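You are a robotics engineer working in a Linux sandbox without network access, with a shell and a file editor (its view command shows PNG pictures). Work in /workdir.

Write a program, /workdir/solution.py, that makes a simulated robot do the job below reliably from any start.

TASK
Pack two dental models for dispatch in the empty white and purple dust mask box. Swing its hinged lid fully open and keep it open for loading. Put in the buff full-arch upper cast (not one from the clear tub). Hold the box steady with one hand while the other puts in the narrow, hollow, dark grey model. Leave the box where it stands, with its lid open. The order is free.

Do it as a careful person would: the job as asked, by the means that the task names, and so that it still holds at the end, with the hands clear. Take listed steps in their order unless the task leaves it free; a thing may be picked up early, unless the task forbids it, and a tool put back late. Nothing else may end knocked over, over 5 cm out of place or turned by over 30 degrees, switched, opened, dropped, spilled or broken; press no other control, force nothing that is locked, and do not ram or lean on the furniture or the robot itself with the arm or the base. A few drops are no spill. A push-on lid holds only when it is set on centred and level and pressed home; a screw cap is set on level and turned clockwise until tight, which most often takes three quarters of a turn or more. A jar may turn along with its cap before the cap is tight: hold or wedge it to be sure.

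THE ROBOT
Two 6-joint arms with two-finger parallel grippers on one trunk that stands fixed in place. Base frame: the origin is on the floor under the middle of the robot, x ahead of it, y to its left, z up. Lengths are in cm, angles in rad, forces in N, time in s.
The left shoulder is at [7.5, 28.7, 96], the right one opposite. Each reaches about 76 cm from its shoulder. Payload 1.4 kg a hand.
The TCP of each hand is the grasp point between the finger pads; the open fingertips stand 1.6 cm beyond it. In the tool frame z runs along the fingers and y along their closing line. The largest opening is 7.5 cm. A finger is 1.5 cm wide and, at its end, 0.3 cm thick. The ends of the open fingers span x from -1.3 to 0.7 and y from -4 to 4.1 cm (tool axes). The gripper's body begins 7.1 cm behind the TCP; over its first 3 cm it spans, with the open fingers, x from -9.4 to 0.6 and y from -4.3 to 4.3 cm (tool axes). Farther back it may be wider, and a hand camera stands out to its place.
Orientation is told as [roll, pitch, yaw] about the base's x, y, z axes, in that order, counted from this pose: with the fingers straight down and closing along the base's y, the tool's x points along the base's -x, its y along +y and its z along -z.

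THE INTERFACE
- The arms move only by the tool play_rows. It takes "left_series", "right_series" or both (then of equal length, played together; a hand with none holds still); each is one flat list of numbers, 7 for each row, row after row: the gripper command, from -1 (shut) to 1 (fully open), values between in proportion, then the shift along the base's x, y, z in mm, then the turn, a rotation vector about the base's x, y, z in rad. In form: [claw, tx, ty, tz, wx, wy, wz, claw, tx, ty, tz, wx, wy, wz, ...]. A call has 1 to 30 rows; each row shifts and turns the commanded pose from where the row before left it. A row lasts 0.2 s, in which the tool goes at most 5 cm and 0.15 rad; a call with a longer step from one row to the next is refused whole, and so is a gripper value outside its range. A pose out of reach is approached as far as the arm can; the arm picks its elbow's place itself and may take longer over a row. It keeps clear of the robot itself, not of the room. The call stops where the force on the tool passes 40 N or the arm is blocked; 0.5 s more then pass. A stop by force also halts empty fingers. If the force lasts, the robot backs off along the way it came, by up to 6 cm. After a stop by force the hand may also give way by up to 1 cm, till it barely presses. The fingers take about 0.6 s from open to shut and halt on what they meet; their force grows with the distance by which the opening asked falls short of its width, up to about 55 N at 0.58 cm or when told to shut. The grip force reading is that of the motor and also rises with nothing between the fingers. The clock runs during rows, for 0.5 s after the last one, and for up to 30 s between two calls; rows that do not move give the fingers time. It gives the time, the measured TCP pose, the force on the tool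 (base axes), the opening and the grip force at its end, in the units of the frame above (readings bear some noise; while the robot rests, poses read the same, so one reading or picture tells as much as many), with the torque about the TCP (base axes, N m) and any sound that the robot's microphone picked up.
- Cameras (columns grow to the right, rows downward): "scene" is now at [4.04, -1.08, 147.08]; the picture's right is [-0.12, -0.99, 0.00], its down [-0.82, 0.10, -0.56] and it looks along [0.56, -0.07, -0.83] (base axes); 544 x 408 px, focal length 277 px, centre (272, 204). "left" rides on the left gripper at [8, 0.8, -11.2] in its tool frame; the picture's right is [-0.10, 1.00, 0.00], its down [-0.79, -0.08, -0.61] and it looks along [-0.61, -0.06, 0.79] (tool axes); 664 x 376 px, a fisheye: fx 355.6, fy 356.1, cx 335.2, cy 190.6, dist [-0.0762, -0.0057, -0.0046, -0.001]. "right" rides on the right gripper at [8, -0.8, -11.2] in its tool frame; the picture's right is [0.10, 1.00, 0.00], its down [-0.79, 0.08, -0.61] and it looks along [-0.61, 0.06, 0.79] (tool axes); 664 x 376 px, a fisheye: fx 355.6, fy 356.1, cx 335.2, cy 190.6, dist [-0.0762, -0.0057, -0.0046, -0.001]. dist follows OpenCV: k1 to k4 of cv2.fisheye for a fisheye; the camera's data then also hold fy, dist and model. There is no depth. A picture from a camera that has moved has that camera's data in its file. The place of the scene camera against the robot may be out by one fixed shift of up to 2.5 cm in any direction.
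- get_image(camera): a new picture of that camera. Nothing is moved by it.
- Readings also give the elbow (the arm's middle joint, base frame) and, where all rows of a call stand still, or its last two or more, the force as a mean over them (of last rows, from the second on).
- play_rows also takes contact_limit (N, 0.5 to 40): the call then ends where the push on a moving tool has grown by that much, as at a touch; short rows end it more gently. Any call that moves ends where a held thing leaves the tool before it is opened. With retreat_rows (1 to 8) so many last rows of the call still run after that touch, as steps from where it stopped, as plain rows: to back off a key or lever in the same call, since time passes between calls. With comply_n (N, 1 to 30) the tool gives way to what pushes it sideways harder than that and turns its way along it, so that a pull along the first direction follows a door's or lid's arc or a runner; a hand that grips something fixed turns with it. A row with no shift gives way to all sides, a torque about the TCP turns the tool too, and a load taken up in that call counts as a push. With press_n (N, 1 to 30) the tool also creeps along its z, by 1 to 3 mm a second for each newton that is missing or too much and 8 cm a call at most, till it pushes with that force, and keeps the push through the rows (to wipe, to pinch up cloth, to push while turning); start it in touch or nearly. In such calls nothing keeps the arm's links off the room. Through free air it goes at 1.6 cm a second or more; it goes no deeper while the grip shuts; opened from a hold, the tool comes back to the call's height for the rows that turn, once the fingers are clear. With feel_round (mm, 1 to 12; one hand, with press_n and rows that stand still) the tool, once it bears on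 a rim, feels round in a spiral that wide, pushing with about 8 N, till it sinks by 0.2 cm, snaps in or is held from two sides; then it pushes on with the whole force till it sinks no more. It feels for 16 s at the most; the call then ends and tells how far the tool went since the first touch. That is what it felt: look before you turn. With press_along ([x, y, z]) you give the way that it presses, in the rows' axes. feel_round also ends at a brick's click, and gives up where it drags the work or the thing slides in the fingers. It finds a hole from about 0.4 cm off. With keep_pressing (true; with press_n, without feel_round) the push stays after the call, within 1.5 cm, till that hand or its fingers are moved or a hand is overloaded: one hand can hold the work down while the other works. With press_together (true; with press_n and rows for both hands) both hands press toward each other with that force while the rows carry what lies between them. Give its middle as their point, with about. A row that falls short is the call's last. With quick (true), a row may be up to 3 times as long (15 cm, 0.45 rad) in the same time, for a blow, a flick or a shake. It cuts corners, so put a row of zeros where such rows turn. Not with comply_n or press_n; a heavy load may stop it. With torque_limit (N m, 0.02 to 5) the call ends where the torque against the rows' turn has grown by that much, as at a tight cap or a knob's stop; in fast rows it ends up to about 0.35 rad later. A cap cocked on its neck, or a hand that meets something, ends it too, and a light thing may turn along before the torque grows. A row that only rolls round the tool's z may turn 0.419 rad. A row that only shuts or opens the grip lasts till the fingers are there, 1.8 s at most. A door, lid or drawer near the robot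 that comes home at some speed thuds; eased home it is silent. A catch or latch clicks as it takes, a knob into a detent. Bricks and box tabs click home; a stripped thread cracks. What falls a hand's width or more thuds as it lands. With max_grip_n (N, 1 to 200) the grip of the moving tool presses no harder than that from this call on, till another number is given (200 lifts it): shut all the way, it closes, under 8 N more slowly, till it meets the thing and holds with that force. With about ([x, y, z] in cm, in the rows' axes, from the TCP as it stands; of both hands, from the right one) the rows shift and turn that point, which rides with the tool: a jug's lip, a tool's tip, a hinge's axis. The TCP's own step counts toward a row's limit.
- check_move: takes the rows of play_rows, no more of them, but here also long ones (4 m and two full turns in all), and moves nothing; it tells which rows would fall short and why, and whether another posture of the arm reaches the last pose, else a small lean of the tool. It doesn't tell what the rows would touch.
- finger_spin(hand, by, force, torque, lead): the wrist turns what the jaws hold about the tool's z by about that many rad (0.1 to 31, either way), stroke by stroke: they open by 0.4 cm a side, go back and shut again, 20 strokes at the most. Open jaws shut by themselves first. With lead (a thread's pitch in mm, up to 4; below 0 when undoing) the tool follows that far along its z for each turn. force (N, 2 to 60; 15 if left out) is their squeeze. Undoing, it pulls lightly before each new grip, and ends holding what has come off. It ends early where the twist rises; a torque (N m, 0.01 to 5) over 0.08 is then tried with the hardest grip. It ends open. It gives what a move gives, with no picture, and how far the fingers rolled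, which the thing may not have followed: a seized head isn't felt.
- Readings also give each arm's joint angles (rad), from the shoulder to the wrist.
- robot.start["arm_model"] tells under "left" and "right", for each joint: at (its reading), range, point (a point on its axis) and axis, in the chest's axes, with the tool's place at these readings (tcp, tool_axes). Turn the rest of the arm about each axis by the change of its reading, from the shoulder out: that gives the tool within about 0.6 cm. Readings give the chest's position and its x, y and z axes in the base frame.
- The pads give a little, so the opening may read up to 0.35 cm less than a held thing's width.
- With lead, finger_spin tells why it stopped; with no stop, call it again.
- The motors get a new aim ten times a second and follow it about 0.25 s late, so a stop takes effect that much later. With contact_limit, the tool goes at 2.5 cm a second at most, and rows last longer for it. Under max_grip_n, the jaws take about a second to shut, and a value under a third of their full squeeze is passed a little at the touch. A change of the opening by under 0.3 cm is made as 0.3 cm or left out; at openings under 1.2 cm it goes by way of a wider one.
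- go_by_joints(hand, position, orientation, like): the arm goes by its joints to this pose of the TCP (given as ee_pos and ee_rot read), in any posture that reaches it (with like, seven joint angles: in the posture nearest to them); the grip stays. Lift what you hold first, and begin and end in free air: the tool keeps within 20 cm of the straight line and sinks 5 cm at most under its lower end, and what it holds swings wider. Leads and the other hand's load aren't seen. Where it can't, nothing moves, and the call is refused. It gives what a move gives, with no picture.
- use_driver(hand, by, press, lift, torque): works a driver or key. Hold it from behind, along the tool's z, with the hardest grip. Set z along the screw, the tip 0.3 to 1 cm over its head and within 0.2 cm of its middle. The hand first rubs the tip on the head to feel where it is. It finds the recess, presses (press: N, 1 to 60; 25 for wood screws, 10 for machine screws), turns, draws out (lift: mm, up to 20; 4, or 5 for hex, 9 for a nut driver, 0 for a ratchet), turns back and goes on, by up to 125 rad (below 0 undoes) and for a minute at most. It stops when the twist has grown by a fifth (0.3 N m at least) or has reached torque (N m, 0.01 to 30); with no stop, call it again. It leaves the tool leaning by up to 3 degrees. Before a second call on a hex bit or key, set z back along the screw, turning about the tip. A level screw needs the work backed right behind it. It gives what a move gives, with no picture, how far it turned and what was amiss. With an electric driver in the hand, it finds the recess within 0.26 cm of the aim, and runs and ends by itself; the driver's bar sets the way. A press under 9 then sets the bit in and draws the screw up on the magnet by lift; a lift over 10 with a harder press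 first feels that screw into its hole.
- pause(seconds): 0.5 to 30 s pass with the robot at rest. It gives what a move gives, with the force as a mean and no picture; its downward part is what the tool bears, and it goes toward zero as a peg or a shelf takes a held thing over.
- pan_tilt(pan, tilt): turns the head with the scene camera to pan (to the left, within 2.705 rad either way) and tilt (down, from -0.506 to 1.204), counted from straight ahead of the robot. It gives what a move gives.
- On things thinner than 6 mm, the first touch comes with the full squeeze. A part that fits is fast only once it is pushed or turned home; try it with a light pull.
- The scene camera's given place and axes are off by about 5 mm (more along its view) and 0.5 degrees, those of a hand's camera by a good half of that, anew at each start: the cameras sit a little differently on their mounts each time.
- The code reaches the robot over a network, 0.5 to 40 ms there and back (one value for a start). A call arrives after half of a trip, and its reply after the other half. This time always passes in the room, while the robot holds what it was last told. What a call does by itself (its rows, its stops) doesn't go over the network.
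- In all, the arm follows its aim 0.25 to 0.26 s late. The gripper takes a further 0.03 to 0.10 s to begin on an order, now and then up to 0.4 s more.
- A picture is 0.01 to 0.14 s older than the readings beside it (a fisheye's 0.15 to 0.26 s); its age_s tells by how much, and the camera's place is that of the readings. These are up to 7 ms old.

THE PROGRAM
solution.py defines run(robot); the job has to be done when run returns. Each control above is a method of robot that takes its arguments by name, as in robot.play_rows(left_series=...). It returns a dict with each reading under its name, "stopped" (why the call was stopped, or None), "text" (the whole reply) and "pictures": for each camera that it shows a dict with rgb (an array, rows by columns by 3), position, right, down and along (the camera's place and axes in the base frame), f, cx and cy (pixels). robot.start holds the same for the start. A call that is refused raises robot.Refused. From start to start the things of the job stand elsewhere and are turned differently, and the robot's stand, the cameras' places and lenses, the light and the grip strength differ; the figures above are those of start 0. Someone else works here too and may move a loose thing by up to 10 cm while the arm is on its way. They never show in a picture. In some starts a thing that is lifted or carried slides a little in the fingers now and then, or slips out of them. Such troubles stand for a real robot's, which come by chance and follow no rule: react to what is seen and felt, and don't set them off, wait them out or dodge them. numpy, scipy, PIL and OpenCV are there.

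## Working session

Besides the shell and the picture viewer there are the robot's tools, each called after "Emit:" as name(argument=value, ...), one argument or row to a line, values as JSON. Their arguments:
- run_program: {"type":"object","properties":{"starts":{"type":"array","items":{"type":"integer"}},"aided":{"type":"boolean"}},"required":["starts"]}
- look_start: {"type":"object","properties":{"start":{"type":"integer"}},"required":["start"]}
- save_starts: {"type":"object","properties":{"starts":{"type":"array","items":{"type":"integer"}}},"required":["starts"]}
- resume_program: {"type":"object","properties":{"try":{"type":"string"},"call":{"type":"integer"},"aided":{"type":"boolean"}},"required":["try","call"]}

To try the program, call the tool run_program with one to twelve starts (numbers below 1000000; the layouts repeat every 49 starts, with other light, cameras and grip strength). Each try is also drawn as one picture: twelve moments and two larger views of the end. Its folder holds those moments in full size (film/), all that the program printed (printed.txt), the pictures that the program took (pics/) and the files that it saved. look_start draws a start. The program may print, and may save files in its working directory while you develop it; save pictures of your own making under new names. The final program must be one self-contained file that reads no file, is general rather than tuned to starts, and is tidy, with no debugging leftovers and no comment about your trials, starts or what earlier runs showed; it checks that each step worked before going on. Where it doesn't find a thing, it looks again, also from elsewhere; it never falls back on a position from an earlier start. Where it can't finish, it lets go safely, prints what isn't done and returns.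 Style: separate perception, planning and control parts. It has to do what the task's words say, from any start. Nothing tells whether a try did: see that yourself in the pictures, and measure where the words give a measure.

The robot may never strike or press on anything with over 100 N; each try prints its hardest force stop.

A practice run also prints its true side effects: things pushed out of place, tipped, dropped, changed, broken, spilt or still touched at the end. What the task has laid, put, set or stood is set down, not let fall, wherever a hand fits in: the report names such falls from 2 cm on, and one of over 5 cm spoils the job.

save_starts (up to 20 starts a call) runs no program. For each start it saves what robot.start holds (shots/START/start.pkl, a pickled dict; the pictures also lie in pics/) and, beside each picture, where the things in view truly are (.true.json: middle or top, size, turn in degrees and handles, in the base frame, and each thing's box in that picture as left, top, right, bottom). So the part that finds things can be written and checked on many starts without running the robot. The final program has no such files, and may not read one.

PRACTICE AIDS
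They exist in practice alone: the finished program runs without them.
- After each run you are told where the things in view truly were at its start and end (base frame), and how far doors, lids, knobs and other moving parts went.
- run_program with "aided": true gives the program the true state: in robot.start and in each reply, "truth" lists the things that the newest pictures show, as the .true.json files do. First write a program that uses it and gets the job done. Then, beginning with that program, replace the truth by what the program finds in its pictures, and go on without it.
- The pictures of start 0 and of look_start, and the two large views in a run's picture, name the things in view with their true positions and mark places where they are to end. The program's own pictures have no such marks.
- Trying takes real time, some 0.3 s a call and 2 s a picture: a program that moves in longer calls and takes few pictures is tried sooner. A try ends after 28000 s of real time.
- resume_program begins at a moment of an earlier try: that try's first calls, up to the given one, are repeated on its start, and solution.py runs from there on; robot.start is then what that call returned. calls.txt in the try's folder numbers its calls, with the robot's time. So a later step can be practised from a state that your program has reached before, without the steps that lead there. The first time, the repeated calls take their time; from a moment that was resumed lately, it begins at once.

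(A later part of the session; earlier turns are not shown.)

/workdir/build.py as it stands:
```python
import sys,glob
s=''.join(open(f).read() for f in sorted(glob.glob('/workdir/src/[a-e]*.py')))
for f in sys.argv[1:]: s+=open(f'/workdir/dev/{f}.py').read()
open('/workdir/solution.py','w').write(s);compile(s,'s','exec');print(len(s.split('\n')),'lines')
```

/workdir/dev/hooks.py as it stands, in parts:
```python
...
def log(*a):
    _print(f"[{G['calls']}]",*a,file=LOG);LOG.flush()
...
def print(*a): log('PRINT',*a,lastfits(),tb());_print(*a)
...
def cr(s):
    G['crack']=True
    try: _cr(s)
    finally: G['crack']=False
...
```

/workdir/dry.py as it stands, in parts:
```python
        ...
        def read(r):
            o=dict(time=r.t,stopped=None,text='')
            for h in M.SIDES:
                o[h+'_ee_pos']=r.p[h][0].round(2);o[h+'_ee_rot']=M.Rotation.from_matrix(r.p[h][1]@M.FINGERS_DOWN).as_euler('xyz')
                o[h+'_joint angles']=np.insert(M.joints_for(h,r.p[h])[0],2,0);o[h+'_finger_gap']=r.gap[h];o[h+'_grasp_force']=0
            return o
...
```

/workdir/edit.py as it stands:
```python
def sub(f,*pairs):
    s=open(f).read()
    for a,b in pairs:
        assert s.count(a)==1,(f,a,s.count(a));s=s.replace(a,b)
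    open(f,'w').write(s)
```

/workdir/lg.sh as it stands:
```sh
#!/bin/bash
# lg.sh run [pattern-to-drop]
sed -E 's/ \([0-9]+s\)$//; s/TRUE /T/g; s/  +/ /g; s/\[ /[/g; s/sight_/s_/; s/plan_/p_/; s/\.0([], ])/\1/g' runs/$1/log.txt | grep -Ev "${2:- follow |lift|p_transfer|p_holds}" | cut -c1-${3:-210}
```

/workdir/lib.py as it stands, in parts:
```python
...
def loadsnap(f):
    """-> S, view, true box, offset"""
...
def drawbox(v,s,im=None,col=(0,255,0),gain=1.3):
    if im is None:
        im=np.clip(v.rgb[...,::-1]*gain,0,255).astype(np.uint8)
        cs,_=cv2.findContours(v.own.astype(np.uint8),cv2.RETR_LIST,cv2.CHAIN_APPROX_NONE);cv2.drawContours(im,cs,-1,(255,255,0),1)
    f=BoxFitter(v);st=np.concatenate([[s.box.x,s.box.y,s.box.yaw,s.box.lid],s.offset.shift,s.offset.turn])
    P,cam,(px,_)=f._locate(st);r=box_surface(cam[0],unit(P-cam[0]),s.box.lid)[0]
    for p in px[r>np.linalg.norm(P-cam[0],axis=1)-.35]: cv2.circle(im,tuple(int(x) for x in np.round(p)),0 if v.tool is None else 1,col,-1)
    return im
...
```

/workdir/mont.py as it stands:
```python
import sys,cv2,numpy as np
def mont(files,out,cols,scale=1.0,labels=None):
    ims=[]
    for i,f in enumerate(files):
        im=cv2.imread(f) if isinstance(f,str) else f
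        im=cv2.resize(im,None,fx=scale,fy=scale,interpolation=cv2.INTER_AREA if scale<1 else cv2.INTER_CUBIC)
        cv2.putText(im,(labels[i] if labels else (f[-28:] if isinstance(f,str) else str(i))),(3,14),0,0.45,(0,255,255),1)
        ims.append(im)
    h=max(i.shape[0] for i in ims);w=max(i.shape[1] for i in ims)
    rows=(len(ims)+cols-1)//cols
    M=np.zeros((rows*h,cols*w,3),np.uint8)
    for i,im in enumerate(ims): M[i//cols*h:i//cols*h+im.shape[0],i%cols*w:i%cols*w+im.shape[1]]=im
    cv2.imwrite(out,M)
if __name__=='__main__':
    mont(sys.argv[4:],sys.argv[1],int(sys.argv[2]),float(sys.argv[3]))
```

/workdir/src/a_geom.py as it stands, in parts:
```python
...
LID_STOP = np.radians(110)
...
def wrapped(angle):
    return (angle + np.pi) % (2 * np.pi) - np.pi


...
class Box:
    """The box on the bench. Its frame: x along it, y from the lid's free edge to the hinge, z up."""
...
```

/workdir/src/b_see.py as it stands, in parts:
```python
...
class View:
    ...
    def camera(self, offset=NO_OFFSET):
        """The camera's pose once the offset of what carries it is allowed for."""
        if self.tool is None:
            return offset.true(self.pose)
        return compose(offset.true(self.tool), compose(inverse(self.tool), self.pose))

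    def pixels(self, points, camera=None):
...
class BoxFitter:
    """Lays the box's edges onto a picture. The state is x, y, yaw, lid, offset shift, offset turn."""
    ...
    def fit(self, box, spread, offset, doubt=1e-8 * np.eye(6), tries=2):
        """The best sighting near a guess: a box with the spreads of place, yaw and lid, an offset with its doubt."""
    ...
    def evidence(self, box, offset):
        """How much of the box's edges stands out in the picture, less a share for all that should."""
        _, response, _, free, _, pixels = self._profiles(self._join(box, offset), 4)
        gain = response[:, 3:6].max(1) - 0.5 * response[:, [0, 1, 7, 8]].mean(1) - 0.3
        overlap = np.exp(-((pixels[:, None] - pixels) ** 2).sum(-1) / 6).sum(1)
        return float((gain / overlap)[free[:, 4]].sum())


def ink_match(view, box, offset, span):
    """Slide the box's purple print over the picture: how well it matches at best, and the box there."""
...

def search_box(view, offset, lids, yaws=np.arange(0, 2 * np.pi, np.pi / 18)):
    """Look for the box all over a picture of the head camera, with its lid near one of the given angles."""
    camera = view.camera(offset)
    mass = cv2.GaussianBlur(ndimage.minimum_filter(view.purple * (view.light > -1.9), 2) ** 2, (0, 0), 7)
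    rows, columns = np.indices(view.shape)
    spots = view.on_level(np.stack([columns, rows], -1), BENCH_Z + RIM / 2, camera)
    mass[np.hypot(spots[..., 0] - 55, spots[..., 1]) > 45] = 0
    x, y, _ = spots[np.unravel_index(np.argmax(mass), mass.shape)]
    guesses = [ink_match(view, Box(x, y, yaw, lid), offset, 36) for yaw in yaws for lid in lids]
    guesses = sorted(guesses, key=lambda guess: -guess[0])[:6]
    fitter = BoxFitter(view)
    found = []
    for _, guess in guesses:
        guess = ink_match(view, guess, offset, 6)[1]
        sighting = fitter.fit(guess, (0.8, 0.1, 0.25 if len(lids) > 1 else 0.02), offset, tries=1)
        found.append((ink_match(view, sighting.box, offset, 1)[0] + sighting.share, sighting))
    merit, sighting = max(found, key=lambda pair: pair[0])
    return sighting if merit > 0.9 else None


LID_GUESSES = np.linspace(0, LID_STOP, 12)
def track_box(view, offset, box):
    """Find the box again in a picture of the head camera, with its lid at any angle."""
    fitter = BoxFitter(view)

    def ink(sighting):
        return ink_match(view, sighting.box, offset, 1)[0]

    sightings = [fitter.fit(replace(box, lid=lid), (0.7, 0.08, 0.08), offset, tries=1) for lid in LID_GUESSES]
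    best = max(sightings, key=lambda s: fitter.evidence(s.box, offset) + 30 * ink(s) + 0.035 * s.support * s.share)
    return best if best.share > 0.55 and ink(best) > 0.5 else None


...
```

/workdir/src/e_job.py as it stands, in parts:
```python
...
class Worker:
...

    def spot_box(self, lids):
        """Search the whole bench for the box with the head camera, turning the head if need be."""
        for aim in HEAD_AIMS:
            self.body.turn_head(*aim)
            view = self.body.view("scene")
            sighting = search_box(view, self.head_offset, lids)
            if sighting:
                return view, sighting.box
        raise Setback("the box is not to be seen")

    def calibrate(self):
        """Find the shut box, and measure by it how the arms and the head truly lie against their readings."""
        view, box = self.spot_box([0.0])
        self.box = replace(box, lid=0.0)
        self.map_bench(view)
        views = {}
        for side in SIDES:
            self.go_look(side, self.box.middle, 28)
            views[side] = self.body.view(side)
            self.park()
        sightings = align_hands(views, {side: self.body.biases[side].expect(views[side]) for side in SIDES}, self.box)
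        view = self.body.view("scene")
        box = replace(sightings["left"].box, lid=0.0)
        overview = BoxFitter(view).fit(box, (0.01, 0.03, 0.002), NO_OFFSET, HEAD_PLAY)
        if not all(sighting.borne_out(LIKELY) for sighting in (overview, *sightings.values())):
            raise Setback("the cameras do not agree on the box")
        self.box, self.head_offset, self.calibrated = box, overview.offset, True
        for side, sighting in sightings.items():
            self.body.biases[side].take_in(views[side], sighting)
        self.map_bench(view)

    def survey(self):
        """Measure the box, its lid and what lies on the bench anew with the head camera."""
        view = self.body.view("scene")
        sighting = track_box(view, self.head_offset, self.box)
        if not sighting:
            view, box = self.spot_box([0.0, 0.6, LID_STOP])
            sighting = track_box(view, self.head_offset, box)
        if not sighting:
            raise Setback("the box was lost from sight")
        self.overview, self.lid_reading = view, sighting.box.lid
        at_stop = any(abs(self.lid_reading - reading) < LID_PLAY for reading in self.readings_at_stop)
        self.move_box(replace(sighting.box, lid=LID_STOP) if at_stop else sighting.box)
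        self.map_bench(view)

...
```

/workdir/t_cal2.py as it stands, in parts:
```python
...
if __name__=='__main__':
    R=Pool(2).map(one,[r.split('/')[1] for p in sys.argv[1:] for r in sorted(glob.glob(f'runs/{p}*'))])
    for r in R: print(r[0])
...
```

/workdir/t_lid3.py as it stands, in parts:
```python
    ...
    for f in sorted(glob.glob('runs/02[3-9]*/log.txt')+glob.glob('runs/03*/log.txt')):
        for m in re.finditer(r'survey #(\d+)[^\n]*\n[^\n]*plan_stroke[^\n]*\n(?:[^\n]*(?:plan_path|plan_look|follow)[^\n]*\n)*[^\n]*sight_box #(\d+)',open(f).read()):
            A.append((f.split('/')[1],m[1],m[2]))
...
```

```bash
cd /workdir && python build.py hooks && sed -n '/^# -* the lid/,/^# -* the models/p' src/c_plan.py | head -175
```

```text
2477 lines
# ---------------------------------------------------------------- the lid

def edge_point(name, along):
    """Points on a top edge of the box; along runs with the box's x or y."""
    normal, distance, _ = EDGES[name]
    return normal * distance + np.abs(normal[[1, 0, 2]]) * along[:, None] + UP * (RIM + CARD)


def lean_on_edge(point, normal, axes, depth):
    """Lay the shut fingers across a level edge with their tip some depth below it, on the normal's side.

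    Gives the pose, how far the touching face leans from upright over the edge, and the cost of a poor overlap.
    """
    corners, lines = TIP_CORNERS @ transposed(axes), FINGER_LINES @ transposed(axes)
    below = (depth + turned(axes, TIP)[:, 2])[:, None] - corners[..., 2]
    runs = below / np.maximum(lines[..., 2], 0.1)
    crossings = corners + runs[..., None] * lines
    pick = np.arange(len(axes)), np.argmin(crossings @ normal, 1)
    slope = np.arctan2(-lines[pick] @ normal, lines[pick][:, 2])
    cost = shortfall(below[pick], 1.2, 0.6) + shortfall(runs[pick], 1.6, 0.9) + shortfall(runs[pick], 2.8, 4.0)
    return (point - crossings[pick], axes), slope, cost


@dataclass(frozen=True)
class Contact:
    """Shut fingers on an edge of the box (box frame): their pose, the place they touch, and how they press and let go."""
    pose: tuple
    point: np.ndarray
    press: np.ndarray
    away: np.ndarray
    gain: np.ndarray

    def following(self, begin, angle):
        """The pose of fingers that have met the lid at one angle and taken it along to another."""
        shut = self.point - lid_pose(0.0)[0]
        met, taken = (turned(lid_pose(lid)[1], shut) for lid in (begin, angle))
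        return shifted(self.pose, met - shut + self.gain * (taken - met))


@dataclass(frozen=True)
class Crack:
    """The pair of edges that is squeezed, each hand's contact, and the angle that they lift the lid to."""
    edges: tuple
    contacts: dict
    angle: float
    cost: float


def plan_crack(room, rng, failures):
    """Both hands squeeze the top of the shut box between them and lift the lid by friction.

    The lid slips less when squeezed across than endwise; failures counts how often each has slipped.
    """
    room = replace(room, arms=None)
    to_box = inverse(room.box.pose)

    def trial(pair, order, rows):
        angle, by_ends, edges = rows[:, 0], pair == ENDWISE, dict(zip(SIDES, pair[::order]))
        own = dict(zip(SIDES, (rows[:, 1:7], rows[:, 7:])))
        points = {side: edge_point(edges[side], own[side][:, 0] * (EDGES[edges[side]][2] - 0.7)) for side in SIDES}
        cost, contacts, bulks = shortfall(angle, 0.7, 0.3) * 0.5 + 3.2 * by_ends + 2.5 * failures[pair], {}, []
        for side in SIDES:
            _, depth, down = own[side][:, :3].T
            normal, point = EDGES[edges[side]][0], points[side]
            axes = to_box[1] @ room.axes(side, carried(room.box.pose, point), own[side][:, 3:])
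            pose, slope, overlap = lean_on_edge(point, normal, axes, depth)
            away = normal * np.cos(slope)[:, None] + UP * np.sin(slope)[:, None]
            press = unit(points[OTHER[side]] - point)
            cost = cost + overlap + shortfall((EDGES[edges[side]][2] - 0.7) * (1 - np.abs(own[side][:, 0])), 1.0, 0.1)
            if edges[side] == "hinge":
                press = unit(press - UP * down[:, None])
                cost += shortfall(slope, 0.2, 0.0) + shortfall(angle_between(press, -away), 0.3, 0.65) + 0.3 * down ** 2
            else:
                cost += (shortfall(slope, 0.2 if by_ends else 0.27, 0.1)
                         + shortfall(angle_between(press + 0.1 * UP, -away), 0.42, 0.75))
            if by_ends:
                last_slope = lean_on_edge(point, normal, about(0, angle) @ axes, depth)[1]
                cost += shortfall(HALF_WIDTH - point[:, 1], 6.0, 3.0) + shortfall(np.maximum(slope, last_slope), 0.22, 0.6)
            contacts[side] = Contact(pose, point, press, away, LIFT_GAIN[pair])
            lids = np.concatenate([0 * angle, angle / 2, angle])
            poses = compose(room.box.pose, stacked([shifted(contacts[side].following(0.0, share * angle), press * 0.2)
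                                                    for share in (0, 0.5, 1)]))
            cost += over_poses(room.cost(side, poses, 0.0, 0.9, 0.3, hand_cloud(0.0, 1.3), lids,
                                         {"walls": -3.5, "lid": -3.5}), len(rows))
            entry = shifted(pose, 1.2 * away - 1.4 * press)
            cost += 0.5 * room.reach(side, compose(room.box.pose, entry))[1]
            bulks.append(arm_bulk(side, posture(side, poses), 0.0))
        cost += over_poses(shortfall(apart(*bulks), 3.5, 1.5), len(rows))
        return cost, lambda total: Crack(pair, {side: Contact(first(c.pose), c.point[0], c.press[0], c.away[0], c.gain)
                                                for side, c in contacts.items()}, float(angle[0]), total)

    low, high = [0.4] + 2 * ([-1, 0.6, 0] + AXES_LOW), [0.8] + 2 * ([1, 3, 1.6] + AXES_HIGH)
    return best_of([Search(partial(trial, pair, order), low, high, rng)
                    for pair in (ACROSS, ACROSS, ENDWISE) for order in (1, -1)], 70)


@dataclass(frozen=True)
class Stroke:
    """A fingertip's way under the lid (box frame), with the poses at which it comes in and leaves."""
    side: str
    entry: tuple
    poses: list
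    leave: tuple
    angle: float
    cost: float


def under_lid(axes, spot, angle):
    """Shut fingers whose tip lies over a spot of the lid and that just touch its underside.

    Gives the pose in the box's frame, and how far the fingers would wedge against the lid's edges.
    """
    lid = lid_pose(angle)
    axes = transposed(lid[1]) @ axes
    place = np.pad(spot, ((0, 0), (0, 1))) - turned(axes, TIP)
    fingers = hand_cloud(0.0, 0.5)
    x, y, z = coordinates((place, axes), fingers.centres[fingers.centres[:, 2] > -3.6])
    beyond = np.maximum(np.maximum(np.abs(x) - HALF_LENGTH, -y - LID_DEPTH), 0)
    top = (z - 2.5 * beyond).max(1)
    wedge = (z - 0.6 * beyond).max(1) - top
    return compose(lid, (place - UP * top[:, None], axes)), wedge


def plan_stroke(room, rng):
    """One fingertip swings the lid as far toward its stop as it can."""
    room = replace(room, arms=None)
    begin, full = room.box.lid, LID_STOP + 0.16

    def way(rows, side, count):
        shares = np.linspace(0, 1, count)[:, None]
        angles = begin + shares * (rows[:, 0] - begin)
        values = (rows[:, 1:6] + shares[..., None] * (rows[:, 6:11] - rows[:, 1:6])).reshape(-1, 5)
        axes = about(2, -room.box.yaw) @ room.axes(side, room.box.middle, values[:, 2:])
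        return *under_lid(axes, values[:, :2], angles.ravel()), angles.ravel(), values[:, :2]

    def trial(rows, side):
        count = len(rows)
        poses, wedge, angles, spots = way(rows, side, 5)
        inset = np.minimum(HALF_LENGTH - np.abs(spots[:, 0]), spots[:, 1] + LID_DEPTH)
        cost = shortfall(wedge, 0.05, 1.2) + shortfall(inset, 1.9, 0.9) + shortfall(-spots[:, 1], 6.5, 3.5)
        cost += 0.002 * spots[:, 0] ** 2
        cost += room.cost(side, compose(room.box.pose, poses), 0.0, 1.0, 0.4, hand_cloud(0.0, 1.3), angles, {"lid": -3.6})
        ends = np.r_[:count, 4 * count:5 * count]
        clear = poses[0][ends] - 1.2 * lid_pose(angles[ends])[1][..., 2], poses[1][ends]
        cost = over_poses(cost, count) + 1.5 * (full - rows[:, 0]) + 0.3 * (rows[:, 0] < full - 0.08)
        cost += over_poses(room.cost(side, compose(room.box.pose, clear), 0.0, 0.7, 0.3,
                                     hand_cloud(0.0, 1.3), angles[ends]), count)
        cost += 0.1 * ((rows[:, 6:11] - rows[:, 1:6]) ** 2 * [0.3, 0.3, 1, 1, 1]).sum(1)

        def result(total):
            steps = way(rows, side, 3 + int((rows[0, 0] - begin) / 0.07))[0]
            return Stroke(side, (clear[0][0], clear[1][0]), list(zip(*steps)), (clear[0][1], clear[1][1]), rows[0, 0], total)

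        return cost, result

    low = [min(begin + 0.35, full - 0.01)] + 2 * ([-8.5, -8.5] + AXES_LOW)
    high = [full] + 2 * ([8.5, -3.5] + AXES_HIGH)
    steady = rng.uniform(low, high, (400, 11))
    steady[:, 6:] = steady[:, 1:6]
    return best_of([Search(lambda rows, side=side: trial(rows, side), low, high, rng, seeds=[half])
                    for side in SIDES for half in (steady[:200], steady[200:])], 40)


# ---------------------------------------------------------------- the models
```

Emit:
run_program(
  starts=[47,42,45,41,43],
  aided=true,
)

```text
start 47: the program ran to its end; ended at 718 s after 278 calls; force stops 0; side effects: mask box top was pushed out of place; picture: runs/042_start47/film.png
truly, at the start (base frame, cm): dust mask box lid middle [49.7, -8.2, 80.9], turned to -0.0 degrees (shut 0.0, open 110.0); buff upper cast middle [55.3, -28.4, 75.4], turned -69.0 degrees; dust mask box middle [49.7, -8.2, 77.4], turned 77.0 degrees; hollow printed model middle [40.5, 18.6, 75.4], turned 91.0 degrees; small base former middle [54.2, 23.7, 75.6], turned -90.0 degrees
truly, at the end (base frame, cm): dust mask box lid middle [36.8, -3.6, 85.1], turned to 110.0 degrees (shut 0.0, open 110.0); buff upper cast middle [55.3, -28.4, 75.4], turned -69.0 degrees; dust mask box middle [42.9, -4.8, 77.4], turned 79.0 degrees; hollow printed model middle [40.5, 18.6, 75.4], turned 91.0 degrees; handpiece middle [48.4, 49.8, 75.3], turned 53.0 degrees; collet ring middle [48.8, 49.4, 75.3], turned to 0.0 degrees (shut 0.0, open 60.0)
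truly, parts that move: dust mask box lid turns from 0 (shut) to 110 (open) degrees: -0 at the start, -0 to 110 on the way, 110 at the end; collet ring turns from 0 (shut) to 60 (open) degrees: 0 at the start, 0 to 0 on the way, 0 at the end
Setback: the box is not where it was
Setback: the box is not to be seen
Setback: the box is not where it was
Setback: the box was lost from sight
Setback: the box was lost from sight
Setback: the box was lost from sight
Setback: the box was lost from sight
Setback: the box was lost from sight
Setback: the box is not to be seen
Setback: the box was lost from sight
Setback: the box was lost from sight
Setback: the box was lost from sight
Setback: the box was lost from sight
Setback: the box is not to be seen
Setback: the box was lost from sight
Setback: the box was lost from sight
Setback: the box was lost from sight
Setback: the box was lost from sight
Not done: put in the buff cast
Not done: put in the dark model

start 42: the program ran to its end; ended at 479 s after 176 calls; force stops 0; side effects: none; picture: runs/042_start42/film.png
truly, at the start (base frame, cm): dust mask box lid middle [64.2, -6.5, 80.9], turned to -0.0 degrees (shut 0.0, open 110.0); buff upper cast middle [45.8, -16.9, 75.4], turned 154.0 degrees; dust mask box middle [64.2, -6.5, 77.4], turned 64.0 degrees; hollow printed model middle [50.0, -2.9, 75.4], turned -62.0 degrees; small base former middle [54.2, 23.7, 75.6], turned -90.0 degrees
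truly, at the end (base frame, cm): dust mask box lid middle [58.1, -3.6, 85.1], turned to 109.8 degrees (shut 0.0, open 110.0); buff upper cast middle [64.3, -6.7, 75.8], turned -24.0 degrees; dust mask box middle [63.6, -6.6, 77.4], turned 62.0 degrees; hollow printed model middle [64.0, -8.1, 77.3], turned 22.0 degrees; handpiece middle [48.4, 49.8, 75.3], turned 53.0 degrees; collet ring middle [48.8, 49.4, 75.3], turned to 0.0 degrees (shut 0.0, open 60.0)
truly, parts that move: dust mask box lid turns from 0 (shut) to 110 (open) degrees: -0 at the start, -0 to 110 on the way, 109.8 at the end; collet ring turns from 0 (shut) to 60 (open) degrees: 0 at the start, 0 to 0 on the way, 0 at the end
Setback: the buff cast has been moved
Setback: stopped in row 4 (right hand): the held thing left the tool; the commanded pose is now the measured one

start 45: the program ran to its end; ended at 392 s after 131 calls; force stops 0; side effects: none; picture: runs/042_start45/film.png
truly, at the start (base frame, cm): dust mask box lid middle [65.1, -1.1, 80.9], turned to -0.0 degrees (shut 0.0, open 110.0); buff upper cast middle [45.7, -29.2, 75.4], turned 52.0 degrees; dust mask box middle [65.1, -1.1, 77.4], turned 147.0 degrees; hollow printed model middle [48.4, 2.1, 75.4], turned 45.0 degrees; handpiece middle [53.4, 54.8, 75.3], turned 53.0 degrees; collet ring middle [53.8, 54.4, 75.3], turned to 0.0 degrees (shut 0.0, open 60.0); small base former middle [59.2, 28.7, 75.6], turned -90.0 degrees; white cast scrap middle [64.2, 35.6, 76.7], turned -66.0 degrees
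truly, at the end (base frame, cm): dust mask box lid middle [62.1, -6.6, 85.1], turned to 110.0 degrees (shut 0.0, open 110.0); buff upper cast middle [63.1, 0.4, 75.8], turned 120.0 degrees; dust mask box middle [65.2, -1.1, 77.4], turned 151.0 degrees; hollow printed model middle [67.1, 0.0, 78.0], turned -118.0 degrees
truly, parts that move: dust mask box lid turns from 0 (shut) to 110 (open) degrees: -0 at the start, -0 to 110 on the way, 110 at the end; collet ring turns from 0 (shut) to 60 (open) degrees: 0 at the start, 0 to 0 on the way, 0 at the end

start 41: the program ran to its end; ended at 394 s after 155 calls; force stops 0; side effects: none; picture: runs/042_start41/film.png
truly, at the start (base frame, cm): dust mask box lid middle [71.4, 0.6, 80.9], turned to -0.0 degrees (shut 0.0, open 110.0); buff upper cast middle [54.6, -12.0, 75.4], turned 139.0 degrees; dust mask box middle [71.4, 0.6, 77.4], turned -68.0 degrees; hollow printed model middle [47.5, 15.9, 75.4], turned -102.0 degrees; small base former middle [59.2, 23.8, 75.6], turned -90.0 degrees
truly, at the end (base frame, cm): dust mask box lid middle [77.9, 3.3, 85.1], turned to 109.9 degrees (shut 0.0, open 110.0); buff upper cast middle [73.4, -2.3, 75.8], turned 52.0 degrees; dust mask box middle [72.0, 1.1, 77.4], turned -69.0 degrees; hollow printed model middle [72.2, 1.5, 75.8], turned -78.0 degrees
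truly, parts that move: dust mask box lid turns from 0 (shut) to 110 (open) degrees: -0 at the start, -0 to 110 on the way, 109.9 at the end; collet ring turns from 0 (shut) to 60 (open) degrees: 0 at the start, 0 to 0 on the way, 0 at the end

start 43: the program ran to its end; ended at 401 s after 140 calls; force stops 0; side effects: none; picture: runs/042_start43/film.png
truly, at the start (base frame, cm): dust mask box lid middle [61.5, -0.4, 80.9], turned to -0.0 degrees (shut 0.0, open 110.0); buff upper cast middle [53.6, -19.8, 75.4], turned 71.0 degrees; dust mask box middle [61.5, -0.4, 77.4], turned 155.0 degrees; hollow printed model middle [42.9, 14.6, 75.4], turned -127.0 degrees
truly, at the end (base frame, cm): dust mask box lid middle [58.8, -6.8, 85.1], turned to 110.0 degrees (shut 0.0, open 110.0); buff upper cast middle [57.8, 0.4, 75.8], turned 137.0 degrees; dust mask box middle [61.4, -1.1, 77.4], turned 155.0 degrees; hollow printed model middle [65.2, -0.6, 75.8], turned -138.0 degrees; handpiece middle [53.4, 49.8, 75.3], turned 53.0 degrees; collet ring middle [53.8, 49.4, 75.3], turned to 0.0 degrees (shut 0.0, open 60.0)
truly, parts that move: dust mask box lid turns from 0 (shut) to 110 (open) degrees: -0 at the start, -0 to 110 on the way, 110 at the end; collet ring turns from 0 (shut) to 60 (open) degrees: 0 at the start, 0 to 0 on the way, 0 at the end
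```

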